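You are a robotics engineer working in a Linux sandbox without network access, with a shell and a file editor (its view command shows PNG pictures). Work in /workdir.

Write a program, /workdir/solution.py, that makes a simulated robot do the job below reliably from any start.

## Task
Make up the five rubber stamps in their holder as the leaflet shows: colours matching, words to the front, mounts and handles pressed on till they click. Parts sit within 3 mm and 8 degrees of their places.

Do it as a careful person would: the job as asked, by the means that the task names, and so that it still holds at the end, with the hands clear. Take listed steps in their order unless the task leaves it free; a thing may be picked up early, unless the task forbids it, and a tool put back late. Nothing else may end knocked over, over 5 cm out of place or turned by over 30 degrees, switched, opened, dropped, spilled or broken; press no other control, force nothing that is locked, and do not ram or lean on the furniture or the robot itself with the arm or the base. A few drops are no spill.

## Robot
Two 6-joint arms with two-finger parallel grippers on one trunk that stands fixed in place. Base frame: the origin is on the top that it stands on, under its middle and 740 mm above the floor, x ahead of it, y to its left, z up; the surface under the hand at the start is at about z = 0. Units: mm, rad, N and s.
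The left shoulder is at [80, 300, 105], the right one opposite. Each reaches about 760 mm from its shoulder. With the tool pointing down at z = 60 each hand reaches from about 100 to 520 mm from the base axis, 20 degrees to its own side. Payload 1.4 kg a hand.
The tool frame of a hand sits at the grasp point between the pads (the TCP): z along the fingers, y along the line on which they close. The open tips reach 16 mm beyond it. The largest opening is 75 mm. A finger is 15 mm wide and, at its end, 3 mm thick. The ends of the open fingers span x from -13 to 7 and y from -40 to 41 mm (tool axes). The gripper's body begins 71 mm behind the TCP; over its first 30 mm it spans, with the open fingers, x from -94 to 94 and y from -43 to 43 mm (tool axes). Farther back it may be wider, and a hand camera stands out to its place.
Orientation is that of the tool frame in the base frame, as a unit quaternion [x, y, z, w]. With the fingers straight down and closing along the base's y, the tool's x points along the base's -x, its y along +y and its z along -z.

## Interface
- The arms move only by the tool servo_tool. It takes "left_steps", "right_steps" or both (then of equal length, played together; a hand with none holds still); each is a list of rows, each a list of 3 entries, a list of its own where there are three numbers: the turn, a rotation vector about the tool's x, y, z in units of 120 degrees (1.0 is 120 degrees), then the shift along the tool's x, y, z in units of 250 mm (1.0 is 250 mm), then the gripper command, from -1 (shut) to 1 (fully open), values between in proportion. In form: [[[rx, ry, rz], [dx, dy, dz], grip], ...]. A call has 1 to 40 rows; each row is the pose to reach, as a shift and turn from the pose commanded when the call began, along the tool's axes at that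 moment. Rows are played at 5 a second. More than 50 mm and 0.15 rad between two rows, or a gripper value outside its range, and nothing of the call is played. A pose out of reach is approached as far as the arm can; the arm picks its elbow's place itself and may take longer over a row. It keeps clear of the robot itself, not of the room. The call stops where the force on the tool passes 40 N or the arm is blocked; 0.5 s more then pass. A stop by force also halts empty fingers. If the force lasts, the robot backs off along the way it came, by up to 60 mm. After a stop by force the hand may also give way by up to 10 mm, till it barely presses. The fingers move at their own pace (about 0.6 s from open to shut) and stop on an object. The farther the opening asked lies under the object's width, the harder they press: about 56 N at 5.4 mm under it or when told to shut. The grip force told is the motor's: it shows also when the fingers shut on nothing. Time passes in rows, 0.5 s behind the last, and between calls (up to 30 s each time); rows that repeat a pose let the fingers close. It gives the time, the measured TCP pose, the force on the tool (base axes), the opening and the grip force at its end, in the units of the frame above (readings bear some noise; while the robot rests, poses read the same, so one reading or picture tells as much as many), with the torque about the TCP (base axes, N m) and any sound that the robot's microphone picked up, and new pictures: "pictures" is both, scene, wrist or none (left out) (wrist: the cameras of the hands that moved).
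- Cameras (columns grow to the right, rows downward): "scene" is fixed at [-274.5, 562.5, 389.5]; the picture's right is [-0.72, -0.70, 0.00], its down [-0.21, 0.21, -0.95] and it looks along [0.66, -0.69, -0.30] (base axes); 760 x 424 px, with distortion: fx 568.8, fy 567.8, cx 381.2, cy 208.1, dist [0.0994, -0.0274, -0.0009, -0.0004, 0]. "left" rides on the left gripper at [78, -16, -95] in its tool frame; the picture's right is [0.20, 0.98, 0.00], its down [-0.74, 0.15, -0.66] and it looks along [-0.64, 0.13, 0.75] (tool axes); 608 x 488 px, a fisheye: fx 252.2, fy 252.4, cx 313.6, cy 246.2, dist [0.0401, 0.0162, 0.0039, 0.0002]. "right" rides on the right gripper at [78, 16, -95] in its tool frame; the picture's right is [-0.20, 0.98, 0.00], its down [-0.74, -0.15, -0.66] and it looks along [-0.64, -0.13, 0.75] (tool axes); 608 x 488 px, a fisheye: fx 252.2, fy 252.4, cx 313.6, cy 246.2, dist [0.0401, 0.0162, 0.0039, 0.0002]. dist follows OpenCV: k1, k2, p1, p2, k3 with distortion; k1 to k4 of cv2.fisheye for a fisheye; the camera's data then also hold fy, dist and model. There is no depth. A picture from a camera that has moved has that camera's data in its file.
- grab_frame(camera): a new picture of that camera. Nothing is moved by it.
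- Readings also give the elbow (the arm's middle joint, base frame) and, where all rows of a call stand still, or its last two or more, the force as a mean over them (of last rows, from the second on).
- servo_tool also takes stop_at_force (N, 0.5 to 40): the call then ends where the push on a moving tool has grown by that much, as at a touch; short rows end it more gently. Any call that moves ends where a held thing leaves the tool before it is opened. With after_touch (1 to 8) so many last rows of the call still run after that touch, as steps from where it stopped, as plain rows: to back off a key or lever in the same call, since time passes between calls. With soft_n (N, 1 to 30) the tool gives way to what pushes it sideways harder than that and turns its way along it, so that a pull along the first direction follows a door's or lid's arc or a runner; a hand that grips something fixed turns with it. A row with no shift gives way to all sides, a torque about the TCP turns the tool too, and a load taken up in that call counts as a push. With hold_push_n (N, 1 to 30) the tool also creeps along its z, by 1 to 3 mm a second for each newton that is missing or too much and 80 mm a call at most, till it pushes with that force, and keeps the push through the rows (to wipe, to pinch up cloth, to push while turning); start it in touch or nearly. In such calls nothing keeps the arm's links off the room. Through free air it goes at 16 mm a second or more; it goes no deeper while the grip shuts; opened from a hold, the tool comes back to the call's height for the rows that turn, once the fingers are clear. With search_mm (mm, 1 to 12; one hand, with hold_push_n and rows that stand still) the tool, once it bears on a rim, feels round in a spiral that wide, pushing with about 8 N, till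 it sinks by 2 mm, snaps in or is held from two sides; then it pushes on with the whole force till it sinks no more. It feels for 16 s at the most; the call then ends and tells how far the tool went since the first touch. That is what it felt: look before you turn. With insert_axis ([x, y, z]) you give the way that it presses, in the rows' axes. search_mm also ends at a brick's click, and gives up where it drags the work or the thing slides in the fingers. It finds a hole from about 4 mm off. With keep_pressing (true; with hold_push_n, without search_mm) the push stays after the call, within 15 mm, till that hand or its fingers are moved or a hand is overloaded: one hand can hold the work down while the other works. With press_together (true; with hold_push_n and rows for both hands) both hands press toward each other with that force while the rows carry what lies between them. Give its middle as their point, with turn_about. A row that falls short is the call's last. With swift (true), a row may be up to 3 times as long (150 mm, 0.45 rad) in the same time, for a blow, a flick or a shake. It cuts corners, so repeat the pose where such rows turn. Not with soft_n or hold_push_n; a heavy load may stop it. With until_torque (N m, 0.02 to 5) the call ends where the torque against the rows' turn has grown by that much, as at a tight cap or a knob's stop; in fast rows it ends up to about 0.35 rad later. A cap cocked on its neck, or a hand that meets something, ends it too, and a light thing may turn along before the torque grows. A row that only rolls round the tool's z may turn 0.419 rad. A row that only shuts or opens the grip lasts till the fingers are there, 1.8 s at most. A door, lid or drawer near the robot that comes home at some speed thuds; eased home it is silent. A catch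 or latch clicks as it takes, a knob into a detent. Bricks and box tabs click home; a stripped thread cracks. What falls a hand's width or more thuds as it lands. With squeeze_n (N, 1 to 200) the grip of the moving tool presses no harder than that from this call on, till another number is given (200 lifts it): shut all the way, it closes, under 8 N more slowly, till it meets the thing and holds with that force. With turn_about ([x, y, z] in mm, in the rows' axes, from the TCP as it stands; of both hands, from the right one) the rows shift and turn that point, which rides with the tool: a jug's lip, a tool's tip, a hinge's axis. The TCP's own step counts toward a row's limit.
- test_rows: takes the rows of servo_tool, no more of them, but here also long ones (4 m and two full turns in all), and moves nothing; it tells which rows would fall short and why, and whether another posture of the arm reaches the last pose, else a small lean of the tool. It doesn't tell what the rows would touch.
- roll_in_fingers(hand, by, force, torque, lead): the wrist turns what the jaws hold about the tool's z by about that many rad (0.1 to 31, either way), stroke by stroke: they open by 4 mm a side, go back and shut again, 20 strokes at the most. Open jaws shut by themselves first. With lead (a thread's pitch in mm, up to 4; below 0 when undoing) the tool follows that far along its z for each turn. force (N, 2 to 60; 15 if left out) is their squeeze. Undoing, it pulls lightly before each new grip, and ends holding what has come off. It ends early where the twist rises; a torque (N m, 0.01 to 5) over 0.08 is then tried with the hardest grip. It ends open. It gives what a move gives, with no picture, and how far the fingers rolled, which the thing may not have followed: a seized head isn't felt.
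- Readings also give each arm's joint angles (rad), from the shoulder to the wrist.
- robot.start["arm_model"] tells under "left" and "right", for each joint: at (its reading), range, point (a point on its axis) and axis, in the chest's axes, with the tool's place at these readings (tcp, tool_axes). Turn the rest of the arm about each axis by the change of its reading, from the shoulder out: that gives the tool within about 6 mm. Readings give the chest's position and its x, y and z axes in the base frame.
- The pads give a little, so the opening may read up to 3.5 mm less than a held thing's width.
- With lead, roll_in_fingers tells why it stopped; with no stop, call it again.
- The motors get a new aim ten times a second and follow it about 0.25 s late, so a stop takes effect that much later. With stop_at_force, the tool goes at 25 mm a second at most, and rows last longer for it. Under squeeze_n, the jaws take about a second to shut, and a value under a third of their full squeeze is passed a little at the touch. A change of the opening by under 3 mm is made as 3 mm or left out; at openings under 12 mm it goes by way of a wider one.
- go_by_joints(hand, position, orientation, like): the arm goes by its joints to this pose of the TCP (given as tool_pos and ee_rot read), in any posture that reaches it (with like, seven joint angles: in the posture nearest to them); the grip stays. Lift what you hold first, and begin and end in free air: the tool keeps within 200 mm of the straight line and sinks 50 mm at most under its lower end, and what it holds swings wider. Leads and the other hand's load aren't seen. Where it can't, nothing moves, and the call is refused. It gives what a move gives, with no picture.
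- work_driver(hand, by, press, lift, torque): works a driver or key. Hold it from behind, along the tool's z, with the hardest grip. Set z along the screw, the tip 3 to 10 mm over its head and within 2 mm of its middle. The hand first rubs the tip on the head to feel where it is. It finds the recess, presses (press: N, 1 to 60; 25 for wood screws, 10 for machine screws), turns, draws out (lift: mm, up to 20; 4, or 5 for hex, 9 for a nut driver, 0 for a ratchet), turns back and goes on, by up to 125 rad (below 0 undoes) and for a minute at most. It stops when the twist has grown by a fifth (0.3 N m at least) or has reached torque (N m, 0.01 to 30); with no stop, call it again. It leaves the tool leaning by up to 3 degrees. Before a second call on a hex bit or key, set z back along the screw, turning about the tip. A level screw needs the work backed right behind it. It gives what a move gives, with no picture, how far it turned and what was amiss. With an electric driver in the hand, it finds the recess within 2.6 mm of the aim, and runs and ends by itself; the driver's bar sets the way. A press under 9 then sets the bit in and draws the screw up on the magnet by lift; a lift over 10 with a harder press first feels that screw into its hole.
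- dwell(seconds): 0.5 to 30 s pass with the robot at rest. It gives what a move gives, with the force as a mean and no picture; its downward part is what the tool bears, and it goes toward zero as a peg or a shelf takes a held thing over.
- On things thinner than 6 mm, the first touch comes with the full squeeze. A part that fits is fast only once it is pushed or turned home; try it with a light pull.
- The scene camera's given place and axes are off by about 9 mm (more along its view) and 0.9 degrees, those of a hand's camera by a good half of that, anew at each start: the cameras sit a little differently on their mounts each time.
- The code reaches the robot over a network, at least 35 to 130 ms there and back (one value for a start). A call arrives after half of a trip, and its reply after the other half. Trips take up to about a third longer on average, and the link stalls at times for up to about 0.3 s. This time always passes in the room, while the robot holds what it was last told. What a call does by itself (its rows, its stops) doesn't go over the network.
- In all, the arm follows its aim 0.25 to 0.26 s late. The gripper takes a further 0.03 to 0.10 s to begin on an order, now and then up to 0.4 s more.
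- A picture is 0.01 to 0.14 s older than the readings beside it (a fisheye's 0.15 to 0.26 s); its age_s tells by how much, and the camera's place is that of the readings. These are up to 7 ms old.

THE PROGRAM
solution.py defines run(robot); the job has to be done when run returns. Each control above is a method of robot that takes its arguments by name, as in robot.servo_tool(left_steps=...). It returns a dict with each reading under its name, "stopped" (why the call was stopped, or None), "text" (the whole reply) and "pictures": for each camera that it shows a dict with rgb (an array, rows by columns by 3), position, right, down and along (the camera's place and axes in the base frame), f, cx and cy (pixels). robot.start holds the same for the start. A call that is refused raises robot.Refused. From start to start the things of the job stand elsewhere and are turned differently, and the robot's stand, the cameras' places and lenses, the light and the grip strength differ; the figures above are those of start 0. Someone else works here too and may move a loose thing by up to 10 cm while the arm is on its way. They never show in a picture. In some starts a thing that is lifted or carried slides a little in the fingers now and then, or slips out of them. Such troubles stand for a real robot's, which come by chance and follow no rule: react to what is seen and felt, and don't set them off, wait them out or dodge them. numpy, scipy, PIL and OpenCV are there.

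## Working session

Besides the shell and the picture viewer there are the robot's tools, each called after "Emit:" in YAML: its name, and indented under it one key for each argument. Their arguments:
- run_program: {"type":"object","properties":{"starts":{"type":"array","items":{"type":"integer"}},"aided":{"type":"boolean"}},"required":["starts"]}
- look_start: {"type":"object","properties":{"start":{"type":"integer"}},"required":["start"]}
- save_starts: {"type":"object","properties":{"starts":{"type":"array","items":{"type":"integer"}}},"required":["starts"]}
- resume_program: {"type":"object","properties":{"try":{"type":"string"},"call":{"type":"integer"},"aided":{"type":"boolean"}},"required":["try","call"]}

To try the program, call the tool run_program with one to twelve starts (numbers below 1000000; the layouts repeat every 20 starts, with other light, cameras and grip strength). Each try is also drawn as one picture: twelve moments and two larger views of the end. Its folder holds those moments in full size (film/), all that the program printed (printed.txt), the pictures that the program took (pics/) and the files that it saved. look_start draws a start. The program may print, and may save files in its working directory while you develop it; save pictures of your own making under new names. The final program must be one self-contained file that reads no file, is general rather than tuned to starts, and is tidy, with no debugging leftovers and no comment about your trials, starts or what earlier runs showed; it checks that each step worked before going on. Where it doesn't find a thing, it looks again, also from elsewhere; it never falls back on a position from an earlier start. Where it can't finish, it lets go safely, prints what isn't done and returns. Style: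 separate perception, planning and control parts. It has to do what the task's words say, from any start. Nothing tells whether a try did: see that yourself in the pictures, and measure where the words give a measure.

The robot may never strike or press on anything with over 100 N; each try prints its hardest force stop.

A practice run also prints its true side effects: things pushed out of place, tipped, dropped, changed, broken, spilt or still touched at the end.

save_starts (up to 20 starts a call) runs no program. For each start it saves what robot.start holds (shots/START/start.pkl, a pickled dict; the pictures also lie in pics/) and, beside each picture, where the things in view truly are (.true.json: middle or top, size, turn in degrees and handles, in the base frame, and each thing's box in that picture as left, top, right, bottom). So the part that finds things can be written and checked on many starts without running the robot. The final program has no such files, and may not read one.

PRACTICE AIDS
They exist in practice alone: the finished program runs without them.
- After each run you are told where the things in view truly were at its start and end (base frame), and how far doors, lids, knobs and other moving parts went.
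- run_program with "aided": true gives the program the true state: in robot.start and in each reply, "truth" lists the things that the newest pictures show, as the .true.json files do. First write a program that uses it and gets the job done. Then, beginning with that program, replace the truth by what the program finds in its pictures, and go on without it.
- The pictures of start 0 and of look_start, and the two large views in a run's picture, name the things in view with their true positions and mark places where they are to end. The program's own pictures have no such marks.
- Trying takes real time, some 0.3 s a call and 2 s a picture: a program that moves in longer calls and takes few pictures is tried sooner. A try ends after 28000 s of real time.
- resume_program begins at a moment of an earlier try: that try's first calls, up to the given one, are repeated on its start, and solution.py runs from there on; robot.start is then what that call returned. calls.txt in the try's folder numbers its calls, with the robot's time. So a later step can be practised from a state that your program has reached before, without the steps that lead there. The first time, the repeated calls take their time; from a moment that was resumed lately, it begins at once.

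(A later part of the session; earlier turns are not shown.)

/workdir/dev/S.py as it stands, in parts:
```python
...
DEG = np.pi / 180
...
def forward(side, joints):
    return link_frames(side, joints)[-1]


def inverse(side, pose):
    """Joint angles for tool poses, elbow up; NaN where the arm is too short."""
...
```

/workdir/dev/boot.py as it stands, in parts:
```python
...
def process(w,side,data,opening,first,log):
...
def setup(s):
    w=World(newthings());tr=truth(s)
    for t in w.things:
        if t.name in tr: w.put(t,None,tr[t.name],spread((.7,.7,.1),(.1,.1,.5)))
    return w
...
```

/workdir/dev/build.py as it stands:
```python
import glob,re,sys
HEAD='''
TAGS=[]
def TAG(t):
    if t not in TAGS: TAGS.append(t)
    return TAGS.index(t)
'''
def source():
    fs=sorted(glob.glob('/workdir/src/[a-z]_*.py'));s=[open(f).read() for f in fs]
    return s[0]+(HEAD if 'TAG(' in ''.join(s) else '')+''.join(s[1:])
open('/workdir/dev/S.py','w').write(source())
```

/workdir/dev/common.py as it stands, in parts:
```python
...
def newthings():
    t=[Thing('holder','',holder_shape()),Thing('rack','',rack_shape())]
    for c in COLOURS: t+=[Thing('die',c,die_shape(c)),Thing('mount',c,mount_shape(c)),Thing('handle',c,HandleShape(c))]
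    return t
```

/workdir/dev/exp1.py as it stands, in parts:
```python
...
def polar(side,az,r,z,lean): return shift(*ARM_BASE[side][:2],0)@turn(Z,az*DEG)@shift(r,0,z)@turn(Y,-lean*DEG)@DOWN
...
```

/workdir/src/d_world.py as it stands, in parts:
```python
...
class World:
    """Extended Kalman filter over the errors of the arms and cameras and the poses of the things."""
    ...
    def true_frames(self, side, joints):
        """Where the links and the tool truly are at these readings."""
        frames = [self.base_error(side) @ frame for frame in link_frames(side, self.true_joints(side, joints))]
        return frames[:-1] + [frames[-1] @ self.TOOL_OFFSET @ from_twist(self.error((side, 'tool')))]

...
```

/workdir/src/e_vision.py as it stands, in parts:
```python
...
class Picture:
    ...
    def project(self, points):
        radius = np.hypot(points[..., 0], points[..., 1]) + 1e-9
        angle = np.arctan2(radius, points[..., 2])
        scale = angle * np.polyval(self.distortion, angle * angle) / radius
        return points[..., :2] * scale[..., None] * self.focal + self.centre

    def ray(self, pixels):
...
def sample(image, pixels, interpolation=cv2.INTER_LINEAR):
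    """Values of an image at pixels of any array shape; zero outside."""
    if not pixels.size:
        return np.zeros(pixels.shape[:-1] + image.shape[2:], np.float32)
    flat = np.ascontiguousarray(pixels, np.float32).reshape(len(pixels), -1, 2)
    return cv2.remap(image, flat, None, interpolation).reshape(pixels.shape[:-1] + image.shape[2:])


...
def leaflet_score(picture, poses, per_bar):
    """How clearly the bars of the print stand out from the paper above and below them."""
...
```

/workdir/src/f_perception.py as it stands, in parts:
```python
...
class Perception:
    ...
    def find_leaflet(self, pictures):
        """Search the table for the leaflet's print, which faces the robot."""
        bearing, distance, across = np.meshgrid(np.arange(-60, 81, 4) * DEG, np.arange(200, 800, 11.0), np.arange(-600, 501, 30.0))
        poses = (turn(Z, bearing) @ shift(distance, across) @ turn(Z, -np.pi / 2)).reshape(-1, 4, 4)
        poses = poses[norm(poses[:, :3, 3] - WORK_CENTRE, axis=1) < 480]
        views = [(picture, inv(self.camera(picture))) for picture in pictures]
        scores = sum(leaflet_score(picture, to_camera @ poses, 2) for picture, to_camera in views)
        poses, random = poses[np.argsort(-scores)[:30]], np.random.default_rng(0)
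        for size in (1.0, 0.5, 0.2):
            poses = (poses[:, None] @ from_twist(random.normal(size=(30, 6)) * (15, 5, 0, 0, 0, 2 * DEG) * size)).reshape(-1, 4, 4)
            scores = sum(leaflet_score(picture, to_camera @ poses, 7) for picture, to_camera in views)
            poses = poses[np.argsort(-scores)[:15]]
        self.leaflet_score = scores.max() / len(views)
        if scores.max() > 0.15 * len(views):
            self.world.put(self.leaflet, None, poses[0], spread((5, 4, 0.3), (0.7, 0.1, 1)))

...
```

```bash
cd /workdir; python - <<'E'
s=open('src/e_vision.py').read()
s=s.replace('''    if not pixels.size:
        return np.zeros(pixels.shape[:-1] + image.shape[2:], np.float32)
    flat = np.ascontiguousarray(pixels, np.float32).reshape(len(pixels), -1, 2)
    return cv2.remap(image, flat, None, interpolation).reshape(pixels.shape[:-1] + image.shape[2:])
''','''    count = pixels.size // 2
    sheet = np.zeros((count // 256 + 1, 256, 2), np.float32)
    sheet.reshape(-1, 2)[:count] = pixels.reshape(-1, 2)
    values = cv2.remap(image, sheet, None, interpolation).reshape((-1,) + image.shape[2:])
    return values[:count].reshape(pixels.shape[:-1] + image.shape[2:])
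''')
s=s.replace('''        radius = np.hypot(points[..., 0], points[..., 1]) + 1e-9
        angle = np.arctan2(radius, points[..., 2])
        scale = angle * np.polyval(self.distortion, angle * angle) / radius
        return points[..., :2] * scale[..., None] * self.focal + self.centre
''','''        x, y, z = np.moveaxis(points, -1, 0)
        radius = np.sqrt(x * x + y * y) + 1e-9
        angle = np.arctan2(radius, z)
        scale = angle * np.polyval(self.distortion, angle * angle) / radius
        return np.stack([x * scale * self.focal[0] + self.centre[0], y * scale * self.focal[1] + self.centre[1]], -1)
''')
open('src/e_vision.py','w').write(s)
s=open('src/f_perception.py').read()
s=s.replace('''        scores = sum(leaflet_score(picture, to_camera @ poses, 2) for picture, to_camera in views)
''','''        scores = np.concatenate([sum(leaflet_score(picture, to_camera @ some, 2) for picture, to_camera in views)
                                 for some in np.array_split(poses, 20)])
''')
open('src/f_perception.py','w').write(s)
E
python dev/build.py; export OMP_NUM_THREADS=1 OPENBLAS_NUM_THREADS=1; time python dev/tsurvey.py 20;  (python dev/tsurvey.py 21 25 27 29 32 33 & python dev/tsurvey.py 35 36 37 38 39; wait)
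```

```text
holder 1.3517070793186319 True
rack 1.621373712441049 True
times [ 1.03  2.21  0.63 16.1 ]
20 {'left': 6, 'right': 6} leaflet 0.63 [ 617. -192.] -90; blue die S1.83 d6 a1; green die S1.56 d8 a2; yellow mount S1.68 d5 a0; red handle S1.80 d7 a0
35 {'left': 6, 'right': 6} leaflet 0.62 [504.  99.] -44; red die ?1.47 d6 a5; yellow die ?1.37 d6 a-90; white die ?1.43 d14 a3; blue mount S1.17 d7 a1; green mount S1.80 d6 a1; white mount S1.58 d7 a3
36 {'left': 5, 'right': 6} holder S0.00 d32 a-2; rack S0.00 d10 a-0; leaflet 0.43 [555. -54.] -50; blue die S1.69 d15 a-1; red die S1.66 d20 a-0; green die S1.65 d13 a-1; yellow die S1.50 d30 a2; blue mount S1.48 d7 a2; red mount S1.61 d25 a-1; green mount S1.84 d7 a1; yellow mount S1.75 d23 a-1; white mount S1.73 d15 a-5; blue handle S0.00 d9 a0; red handle S0.00 d9 a0; green handle S0.00 d9 a0; yellow handle S0.00 d10 a0; white handle S0.00 d10 a0
37 {'left': 6, 'right': 6} leaflet 0.67 [ 631. -239.] -89; green die S1.49 d9 a2; yellow die S1.57 d21 a-88; yellow mount S1.77 d6 a1; white mount S1.65 d6 a2; red handle S1.83 d8 a0
38 {'left': 6, 'right': 6} leaflet 0.57 [539. -11.] -48; red die S1.63 d20 a-0; green die S1.62 d21 a-1; yellow die S1.55 d17 a-0; white die S1.45 d5 a0; white mount S1.68 d5 a0
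39 {'left': 6, 'right': 6} holder S0.00 d34 a0; leaflet 0.60 [541.  99.] -45; blue die S1.55 d33 a1; red die S1.70 d48 a0; green die S1.71 d44 a-3; yellow die S1.58 d36 a-90; white die S1.75 d25 a88
21 {'left': 6, 'right': 6} holder ?0.00 d72 a-178; rack S0.00 d328 a12; NO LEAFLET 0.05; blue die ?1.43 d122 a-19; red die S1.64 d270 a179; green die S1.67 d435 a-180; yellow die S1.75 d432 a89; white die S1.75 d698 a-91; blue mount S1.24 d751 a-135; red mount ?1.13 d1037 a-139; green mount S1.33 d693 a-179; yellow mount S1.66 d489 a-177; white mount S1.37 d958 a-176; blue handle S0.00 d347 a0; red handle S1.72 d488 a0; green handle S1.63 d675 a0; yellow handle S1.71 d397 a0; white handle S1.62 d477 a0
25 {'left': 6, 'right': 6} holder S0.00 d19 a-1; leaflet 0.64 [ 632. -147.] -92; blue die S1.75 d9 a-1; red die ?1.64 d14 a1; green die ?1.67 d23 a2; yellow die S1.29 d10 a-4; white die ?1.45 d346 a-179
27 {'left': 6, 'right': 6} rack S0.00 d13 a0; leaflet 0.67 [ 648. -242.] -91; red die ?1.25 d99 a51; green die ?1.51 d17 a6; yellow die ?1.38 d12 a91; white die S1.51 d10 a-0; blue handle S1.56 d544 a0; red handle S1.64 d107 a0; yellow handle S1.67 d103 a0; white handle S1.67 d295 a0
29 {'left': 6, 'right': 6} rack ?0.00 d682 a90; leaflet 0.69 [ 571. -209.] -88; yellow die S1.26 d11 a1; white die S1.66 d6 a0; blue mount S1.34 d5 a-0; red mount ?0.84 d668 a-144; blue handle S1.51 d680 a0; red handle S1.61 d468 a0; green handle ?1.55 d101 a0; yellow handle S1.63 d141 a0; white handle S1.55 d148 a0
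32 {'left': 6, 'right': 6} holder ?0.00 d47 a0; rack S0.00 d26 a1; leaflet 0.30 [489. 114.] -44; blue die S1.55 d9 a1; red die S1.80 d17 a0; green die S1.61 d10 a0; yellow die S1.56 d40 a-90; white die S1.64 d51 a88; blue mount S1.44 d24 a3; red mount S1.16 d167 a-28; green mount S1.69 d26 a-1; yellow mount S1.71 d25 a4; white mount S1.73 d22 a2; blue handle S0.00 d25 a0; red handle S1.51 d552 a0; green handle S0.00 d25 a0; yellow handle S1.53 d93 a0; white handle S0.00 d26 a0
33 {'left': 6, 'right': 6} leaflet 0.60 [497.  67.] -47; blue die S1.79 d31 a-0; red die S1.49 d22 a1; yellow die S1.41 d17 a2; white die S1.51 d16 a-0; white mount S1.77 d5 a2
real	0m20.585s
user	0m20.470s
sys	0m0.437s
```

```bash
cd /workdir; cat > dev/t13.py <<'E'
from boot import *
import io,contextlib
W={}
for s in (20,21,25,27,29,32,33,35,36,37,38,39):
    L=pickle.load(open(f'/workdir/runs/009_start{s}/log.pkl','rb'));w=setup(s)
    with contextlib.redirect_stdout(io.StringIO()):
      for rep in range(2):
        for k in [10,9,11,8,7,12,2,1,3,0,4,5,6]:
            h,r,p=L[k];process(w,h,p,r[h+'_gripper_width'],rep==0,[])
    W[s]=w.state.copy()
pickle.dump(W,open('/workdir/dev/states.pkl','wb'))
E
python dev/t13.py; cat > dev/t14.py <<'E'
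from common import *
from exp1 import polar
W=pickle.load(open('/workdir/dev/states.pkl','rb'));w=World(newthings())
for name in ('base','joints','sag','tool','camera'):
    A=np.array([W[s][w.block['right',name]] for s in W])/(DEG if name in('joints','sag') else [1,1,1,DEG,DEG,DEG]);print(name,A.mean(0),A.std(0))
for side in ('right','left'):
  for az,r,z in((0,340,110),(0,340,20),(0,240,60),(30,340,60),(-30,340,60),(30,240,60),(0,440,30),(60,300,60)):
    q=inverse(side,polar(side,az*(1 if side=='right' else -1),r,z,0));E=[]
    for s in W:
        if side=='left' and s in(21,27,33):continue
        w.state=W[s];E.append(w.true_frames(side,q)[-1][:3,3]-forward(side,q)[:3,3])
    print(side,az,r,z,np.mean(E,0),np.std(E,0))
E
python dev/t14.py
```

```text
base [-3.04  2.31 -1.14 -0.14 -0.42  0.02] [20.13  7.21  1.73  0.27  0.33  0.05]
joints [ 0.4   0.45 -0.04 -0.1   0.31 -0.17] [0.81 0.26 0.59 2.31 1.29 1.22]
sag [ 0.    0.01 -0.    0.06 -0.    0.  ] [0.   0.02 0.03 0.07 0.   0.  ]
tool [ 0.    0.02 -0.06  0.    0.   -0.  ] [0.06 0.09 0.23 0.01 0.01 0.  ]
camera [-0.46 -0.23 -0.51  0.    0.13  0.04] [2.56 3.41 6.03 0.26 0.35 0.45]
right 0 340 110 [-2.37  4.61  1.98] [10.15 11.69  1.09]
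right 0 340 20 [-2.43  4.39  1.96] [ 9.8  11.92  1.23]
right 0 240 60 [-2.34  3.58  2.21] [ 9.69 10.55  0.9 ]
right 30 340 60 [-3.58  4.34  1.24] [13.51 16.07  1.01]
right -30 340 60 [-1.3   4.03  2.05] [8.85 7.93 1.6 ]
right 30 240 60 [-3.08  3.58  1.7 ] [12.67 15.16  0.61]
right 0 440 30 [-2.55  5.32  1.67] [10.54 13.18  1.86]
right 60 300 60 [-4.2   3.46  0.38] [18.37 18.31  1.07]
left 0 340 110 [0.16 0.32 4.93] [2.33 2.21 5.61]
left 0 340 20 [-0.2   0.83  5.06] [1.42 2.25 5.6 ]
left 0 240 60 [-0.26  1.07  4.58] [1.86 2.5  4.9 ]
left 30 340 60 [-1.95  0.01  3.63] [4.38 5.87 4.73]
left -30 340 60 [1.28 2.06 5.57] [2.12 5.57 6.36]
left 30 240 60 [-1.89  0.52  3.63] [4.28 5.8  4.42]
left 0 440 30 [0.42 0.3  5.52] [1.63 2.13 7.19]
left 60 300 60 [-3.78  0.65  2.1 ] [8.94 8.85 4.27]
```

```bash
cd /workdir; ls -la . src dev runs | head -120; wc -l src/*.py
```

```text
.:
total 72
drwxr-xr-x  8 agent agent  4096 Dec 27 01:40 .
drwxr-xr-x 22 root  root   4096 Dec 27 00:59 ..
drwxr-xr-x  3 agent agent  4096 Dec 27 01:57 dev
-rw-r--r--  1 agent agent   684 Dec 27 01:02 lay.py
-rw-r--r--  1 agent agent 24019 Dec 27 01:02 lay.txt
drwxr-xr-x  2 agent agent  4096 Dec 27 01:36 pics
-rw-r--r--  1 agent agent  1529 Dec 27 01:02 plotlay.py
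drwxr-xr-x 26 agent agent  4096 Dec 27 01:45 runs
drwxr-xr-x 22 agent agent  4096 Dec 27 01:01 shots
-rw-r--r--  1 agent agent    66 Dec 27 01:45 solution.py
drwxr-xr-x  2 agent agent  4096 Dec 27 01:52 src
drwxr-xr-x  3 agent agent  4096 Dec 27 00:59 start0

dev:
total 150452
drwxr-xr-x 3 agent agent     4096 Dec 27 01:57 .
drwxr-xr-x 8 agent agent     4096 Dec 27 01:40 ..
-rw-r--r-- 1 agent agent    57876 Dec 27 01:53 S.py
drwxr-xr-x 2 agent agent     4096 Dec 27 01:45 __pycache__
-rw-r--r-- 1 agent agent      808 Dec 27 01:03 am.py
-rw-r--r-- 1 agent agent     2732 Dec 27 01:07 base.py
-rw-r--r-- 1 agent agent     3186 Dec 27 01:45 boot.py
-rw-r--r-- 1 agent agent 11584786 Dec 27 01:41 boot20.pkl
-rw-r--r-- 1 agent agent 11584959 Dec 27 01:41 boot21.pkl
-rw-r--r-- 1 agent agent 11584959 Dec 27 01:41 boot25.pkl
-rw-r--r-- 1 agent agent 11584784 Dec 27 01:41 boot27.pkl
-rw-r--r-- 1 agent agent 11584959 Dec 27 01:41 boot29.pkl
-rw-r--r-- 1 agent agent 11584959 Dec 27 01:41 boot32.pkl
-rw-r--r-- 1 agent agent 11584959 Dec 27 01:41 boot33.pkl
-rw-r--r-- 1 agent agent 11584959 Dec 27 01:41 boot35.pkl
-rw-r--r-- 1 agent agent 11584787 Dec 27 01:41 boot36.pkl
-rw-r--r-- 1 agent agent 11584786 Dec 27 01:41 boot37.pkl
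-rw-r--r-- 1 agent agent 11584788 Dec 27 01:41 boot38.pkl
-rw-r--r-- 1 agent agent 11584608 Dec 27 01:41 boot39.pkl
-rw-r--r-- 1 agent agent      327 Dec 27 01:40 build.py
-rw-r--r-- 1 agent agent     1703 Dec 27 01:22 cam.py
-rw-r--r-- 1 agent agent     1925 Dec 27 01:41 common.py
-rw-r--r-- 1 agent agent      393 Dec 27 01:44 crop.py
-rw-r--r-- 1 agent agent     6137 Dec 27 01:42 exp1.py
-rw-r--r-- 1 agent agent     3284 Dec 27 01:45 exp2.py
-rw-r--r-- 1 agent agent     2243 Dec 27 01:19 fing.pkl
-rw-r--r-- 1 agent agent  1428226 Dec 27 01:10 fit0.pkl
-rw-r--r-- 1 agent agent  1427459 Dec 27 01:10 fit11.pkl
-rw-r--r-- 1 agent agent  1431982 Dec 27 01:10 fit8.pkl
-rw-r--r-- 1 agent agent  1428264 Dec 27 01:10 fitb0.pkl
-rw-r--r-- 1 agent agent  1427497 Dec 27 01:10 fitb11.pkl
-rw-r--r-- 1 agent agent  1432020 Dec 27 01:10 fitb8.pkl
-rw-r--r-- 1 agent agent     1132 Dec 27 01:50 lf.py
-rw-r--r-- 1 agent agent     1935 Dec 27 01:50 lf2.py
-rw-r--r-- 1 agent agent  6194998 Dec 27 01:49 mat.pkl
-rw-r--r-- 1 agent agent     1782 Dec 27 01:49 mat.py
-rw-r--r-- 1 agent agent      849 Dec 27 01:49 mat2.py
-rw-r--r-- 1 agent agent      829 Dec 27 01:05 mont.py
-rw-r--r-- 1 agent agent    17246 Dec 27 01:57 states.pkl
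-rw-r--r-- 1 agent agent      450 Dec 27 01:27 sv.py
-rw-r--r-- 1 agent agent      539 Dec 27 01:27 sv2.py
-rw-r--r-- 1 agent agent      930 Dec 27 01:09 t1.py
-rw-r--r-- 1 agent agent      743 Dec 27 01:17 t10.py
-rw-r--r-- 1 agent agent     3536 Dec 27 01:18 t11.py
-rw-r--r-- 1 agent agent      681 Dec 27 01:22 t12.py
-rw-r--r-- 1 agent agent      446 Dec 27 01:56 t13.py
-rw-r--r-- 1 agent agent      734 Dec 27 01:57 t14.py
-rw-r--r-- 1 agent agent     3420 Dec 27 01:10 t2.py
-rw-r--r-- 1 agent agent     1022 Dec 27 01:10 t3.py
-rw-r--r-- 1 agent agent     2313 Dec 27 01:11 t4.py
-rw-r--r-- 1 agent agent     1754 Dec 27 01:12 t5.py
-rw-r--r-- 1 agent agent     1825 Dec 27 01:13 t6.py
-rw-r--r-- 1 agent agent     2185 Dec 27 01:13 t7.py
-rw-r--r-- 1 agent agent      740 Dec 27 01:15 t8.py
-rw-r--r-- 1 agent agent     1571 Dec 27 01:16 t9.py
-rw-r--r-- 1 agent agent     2845 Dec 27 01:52 tsurvey.py

runs:
total 104
drwxr-xr-x 26 agent agent 4096 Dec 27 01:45 .
drwxr-xr-x  8 agent agent 4096 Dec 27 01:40 ..
drwxr-xr-x  3 agent agent 4096 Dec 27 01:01 002_start1
drwxr-xr-x  4 agent agent 4096 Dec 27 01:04 003_start0
drwxr-xr-x  4 agent agent 4096 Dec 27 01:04 004_start0
drwxr-xr-x  3 agent agent 4096 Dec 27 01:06 005_start19
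drwxr-xr-x  4 agent agent 4096 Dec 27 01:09 006_start0
drwxr-xr-x  4 agent agent 4096 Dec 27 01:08 006_start11
drwxr-xr-x  4 agent agent 4096 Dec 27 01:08 006_start8
drwxr-xr-x  4 agent agent 4096 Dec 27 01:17 007_start11
drwxr-xr-x  4 agent agent 4096 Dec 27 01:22 008_start14
drwxr-xr-x  4 agent agent 4096 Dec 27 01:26 009_start20
drwxr-xr-x  4 agent agent 4096 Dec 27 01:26 009_start21
drwxr-xr-x  4 agent agent 4096 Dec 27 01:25 009_start25
drwxr-xr-x  4 agent agent 4096 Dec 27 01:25 009_start27
drwxr-xr-x  4 agent agent 4096 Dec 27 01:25 009_start29
drwxr-xr-x  4 agent agent 4096 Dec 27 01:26 009_start32
drwxr-xr-x  4 agent agent 4096 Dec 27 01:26 009_start33
drwxr-xr-x  4 agent agent 4096 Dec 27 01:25 009_start35
drwxr-xr-x  4 agent agent 4096 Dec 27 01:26 009_start36
drwxr-xr-x  4 agent agent 4096 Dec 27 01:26 009_start37
drwxr-xr-x  4 agent agent 4096 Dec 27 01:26 009_start38
drwxr-xr-x  4 agent agent 4096 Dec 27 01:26 009_start39
drwxr-xr-x  4 agent agent 4096 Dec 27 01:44 010_start0
drwxr-xr-x  4 agent agent 4096 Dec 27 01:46 011_start14
drwxr-xr-x  4 agent agent 4096 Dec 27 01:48 011_start8

src:
total 76
drwxr-xr-x 2 agent agent  4096 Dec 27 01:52 .
drwxr-xr-x 8 agent agent  4096 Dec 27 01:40 ..
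-rw-r--r-- 1 agent agent  4284 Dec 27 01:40 a_geometry.py
-rw-r--r-- 1 agent agent 14754 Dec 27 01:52 b_shapes.py
-rw-r--r-- 1 agent agent  3491 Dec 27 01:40 c_kinematics.py
-rw-r--r-- 1 agent agent  7939 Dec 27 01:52 d_world.py
-rw-r--r-- 1 agent agent 14343 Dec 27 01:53 e_vision.py
-rw-r--r-- 1 agent agent 12982 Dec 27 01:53 f_perception.py
  120 src/a_geometry.py
  276 src/b_shapes.py
   74 src/c_kinematics.py
  177 src/d_world.py
  238 src/e_vision.py
  218 src/f_perception.py
 1103 total
```

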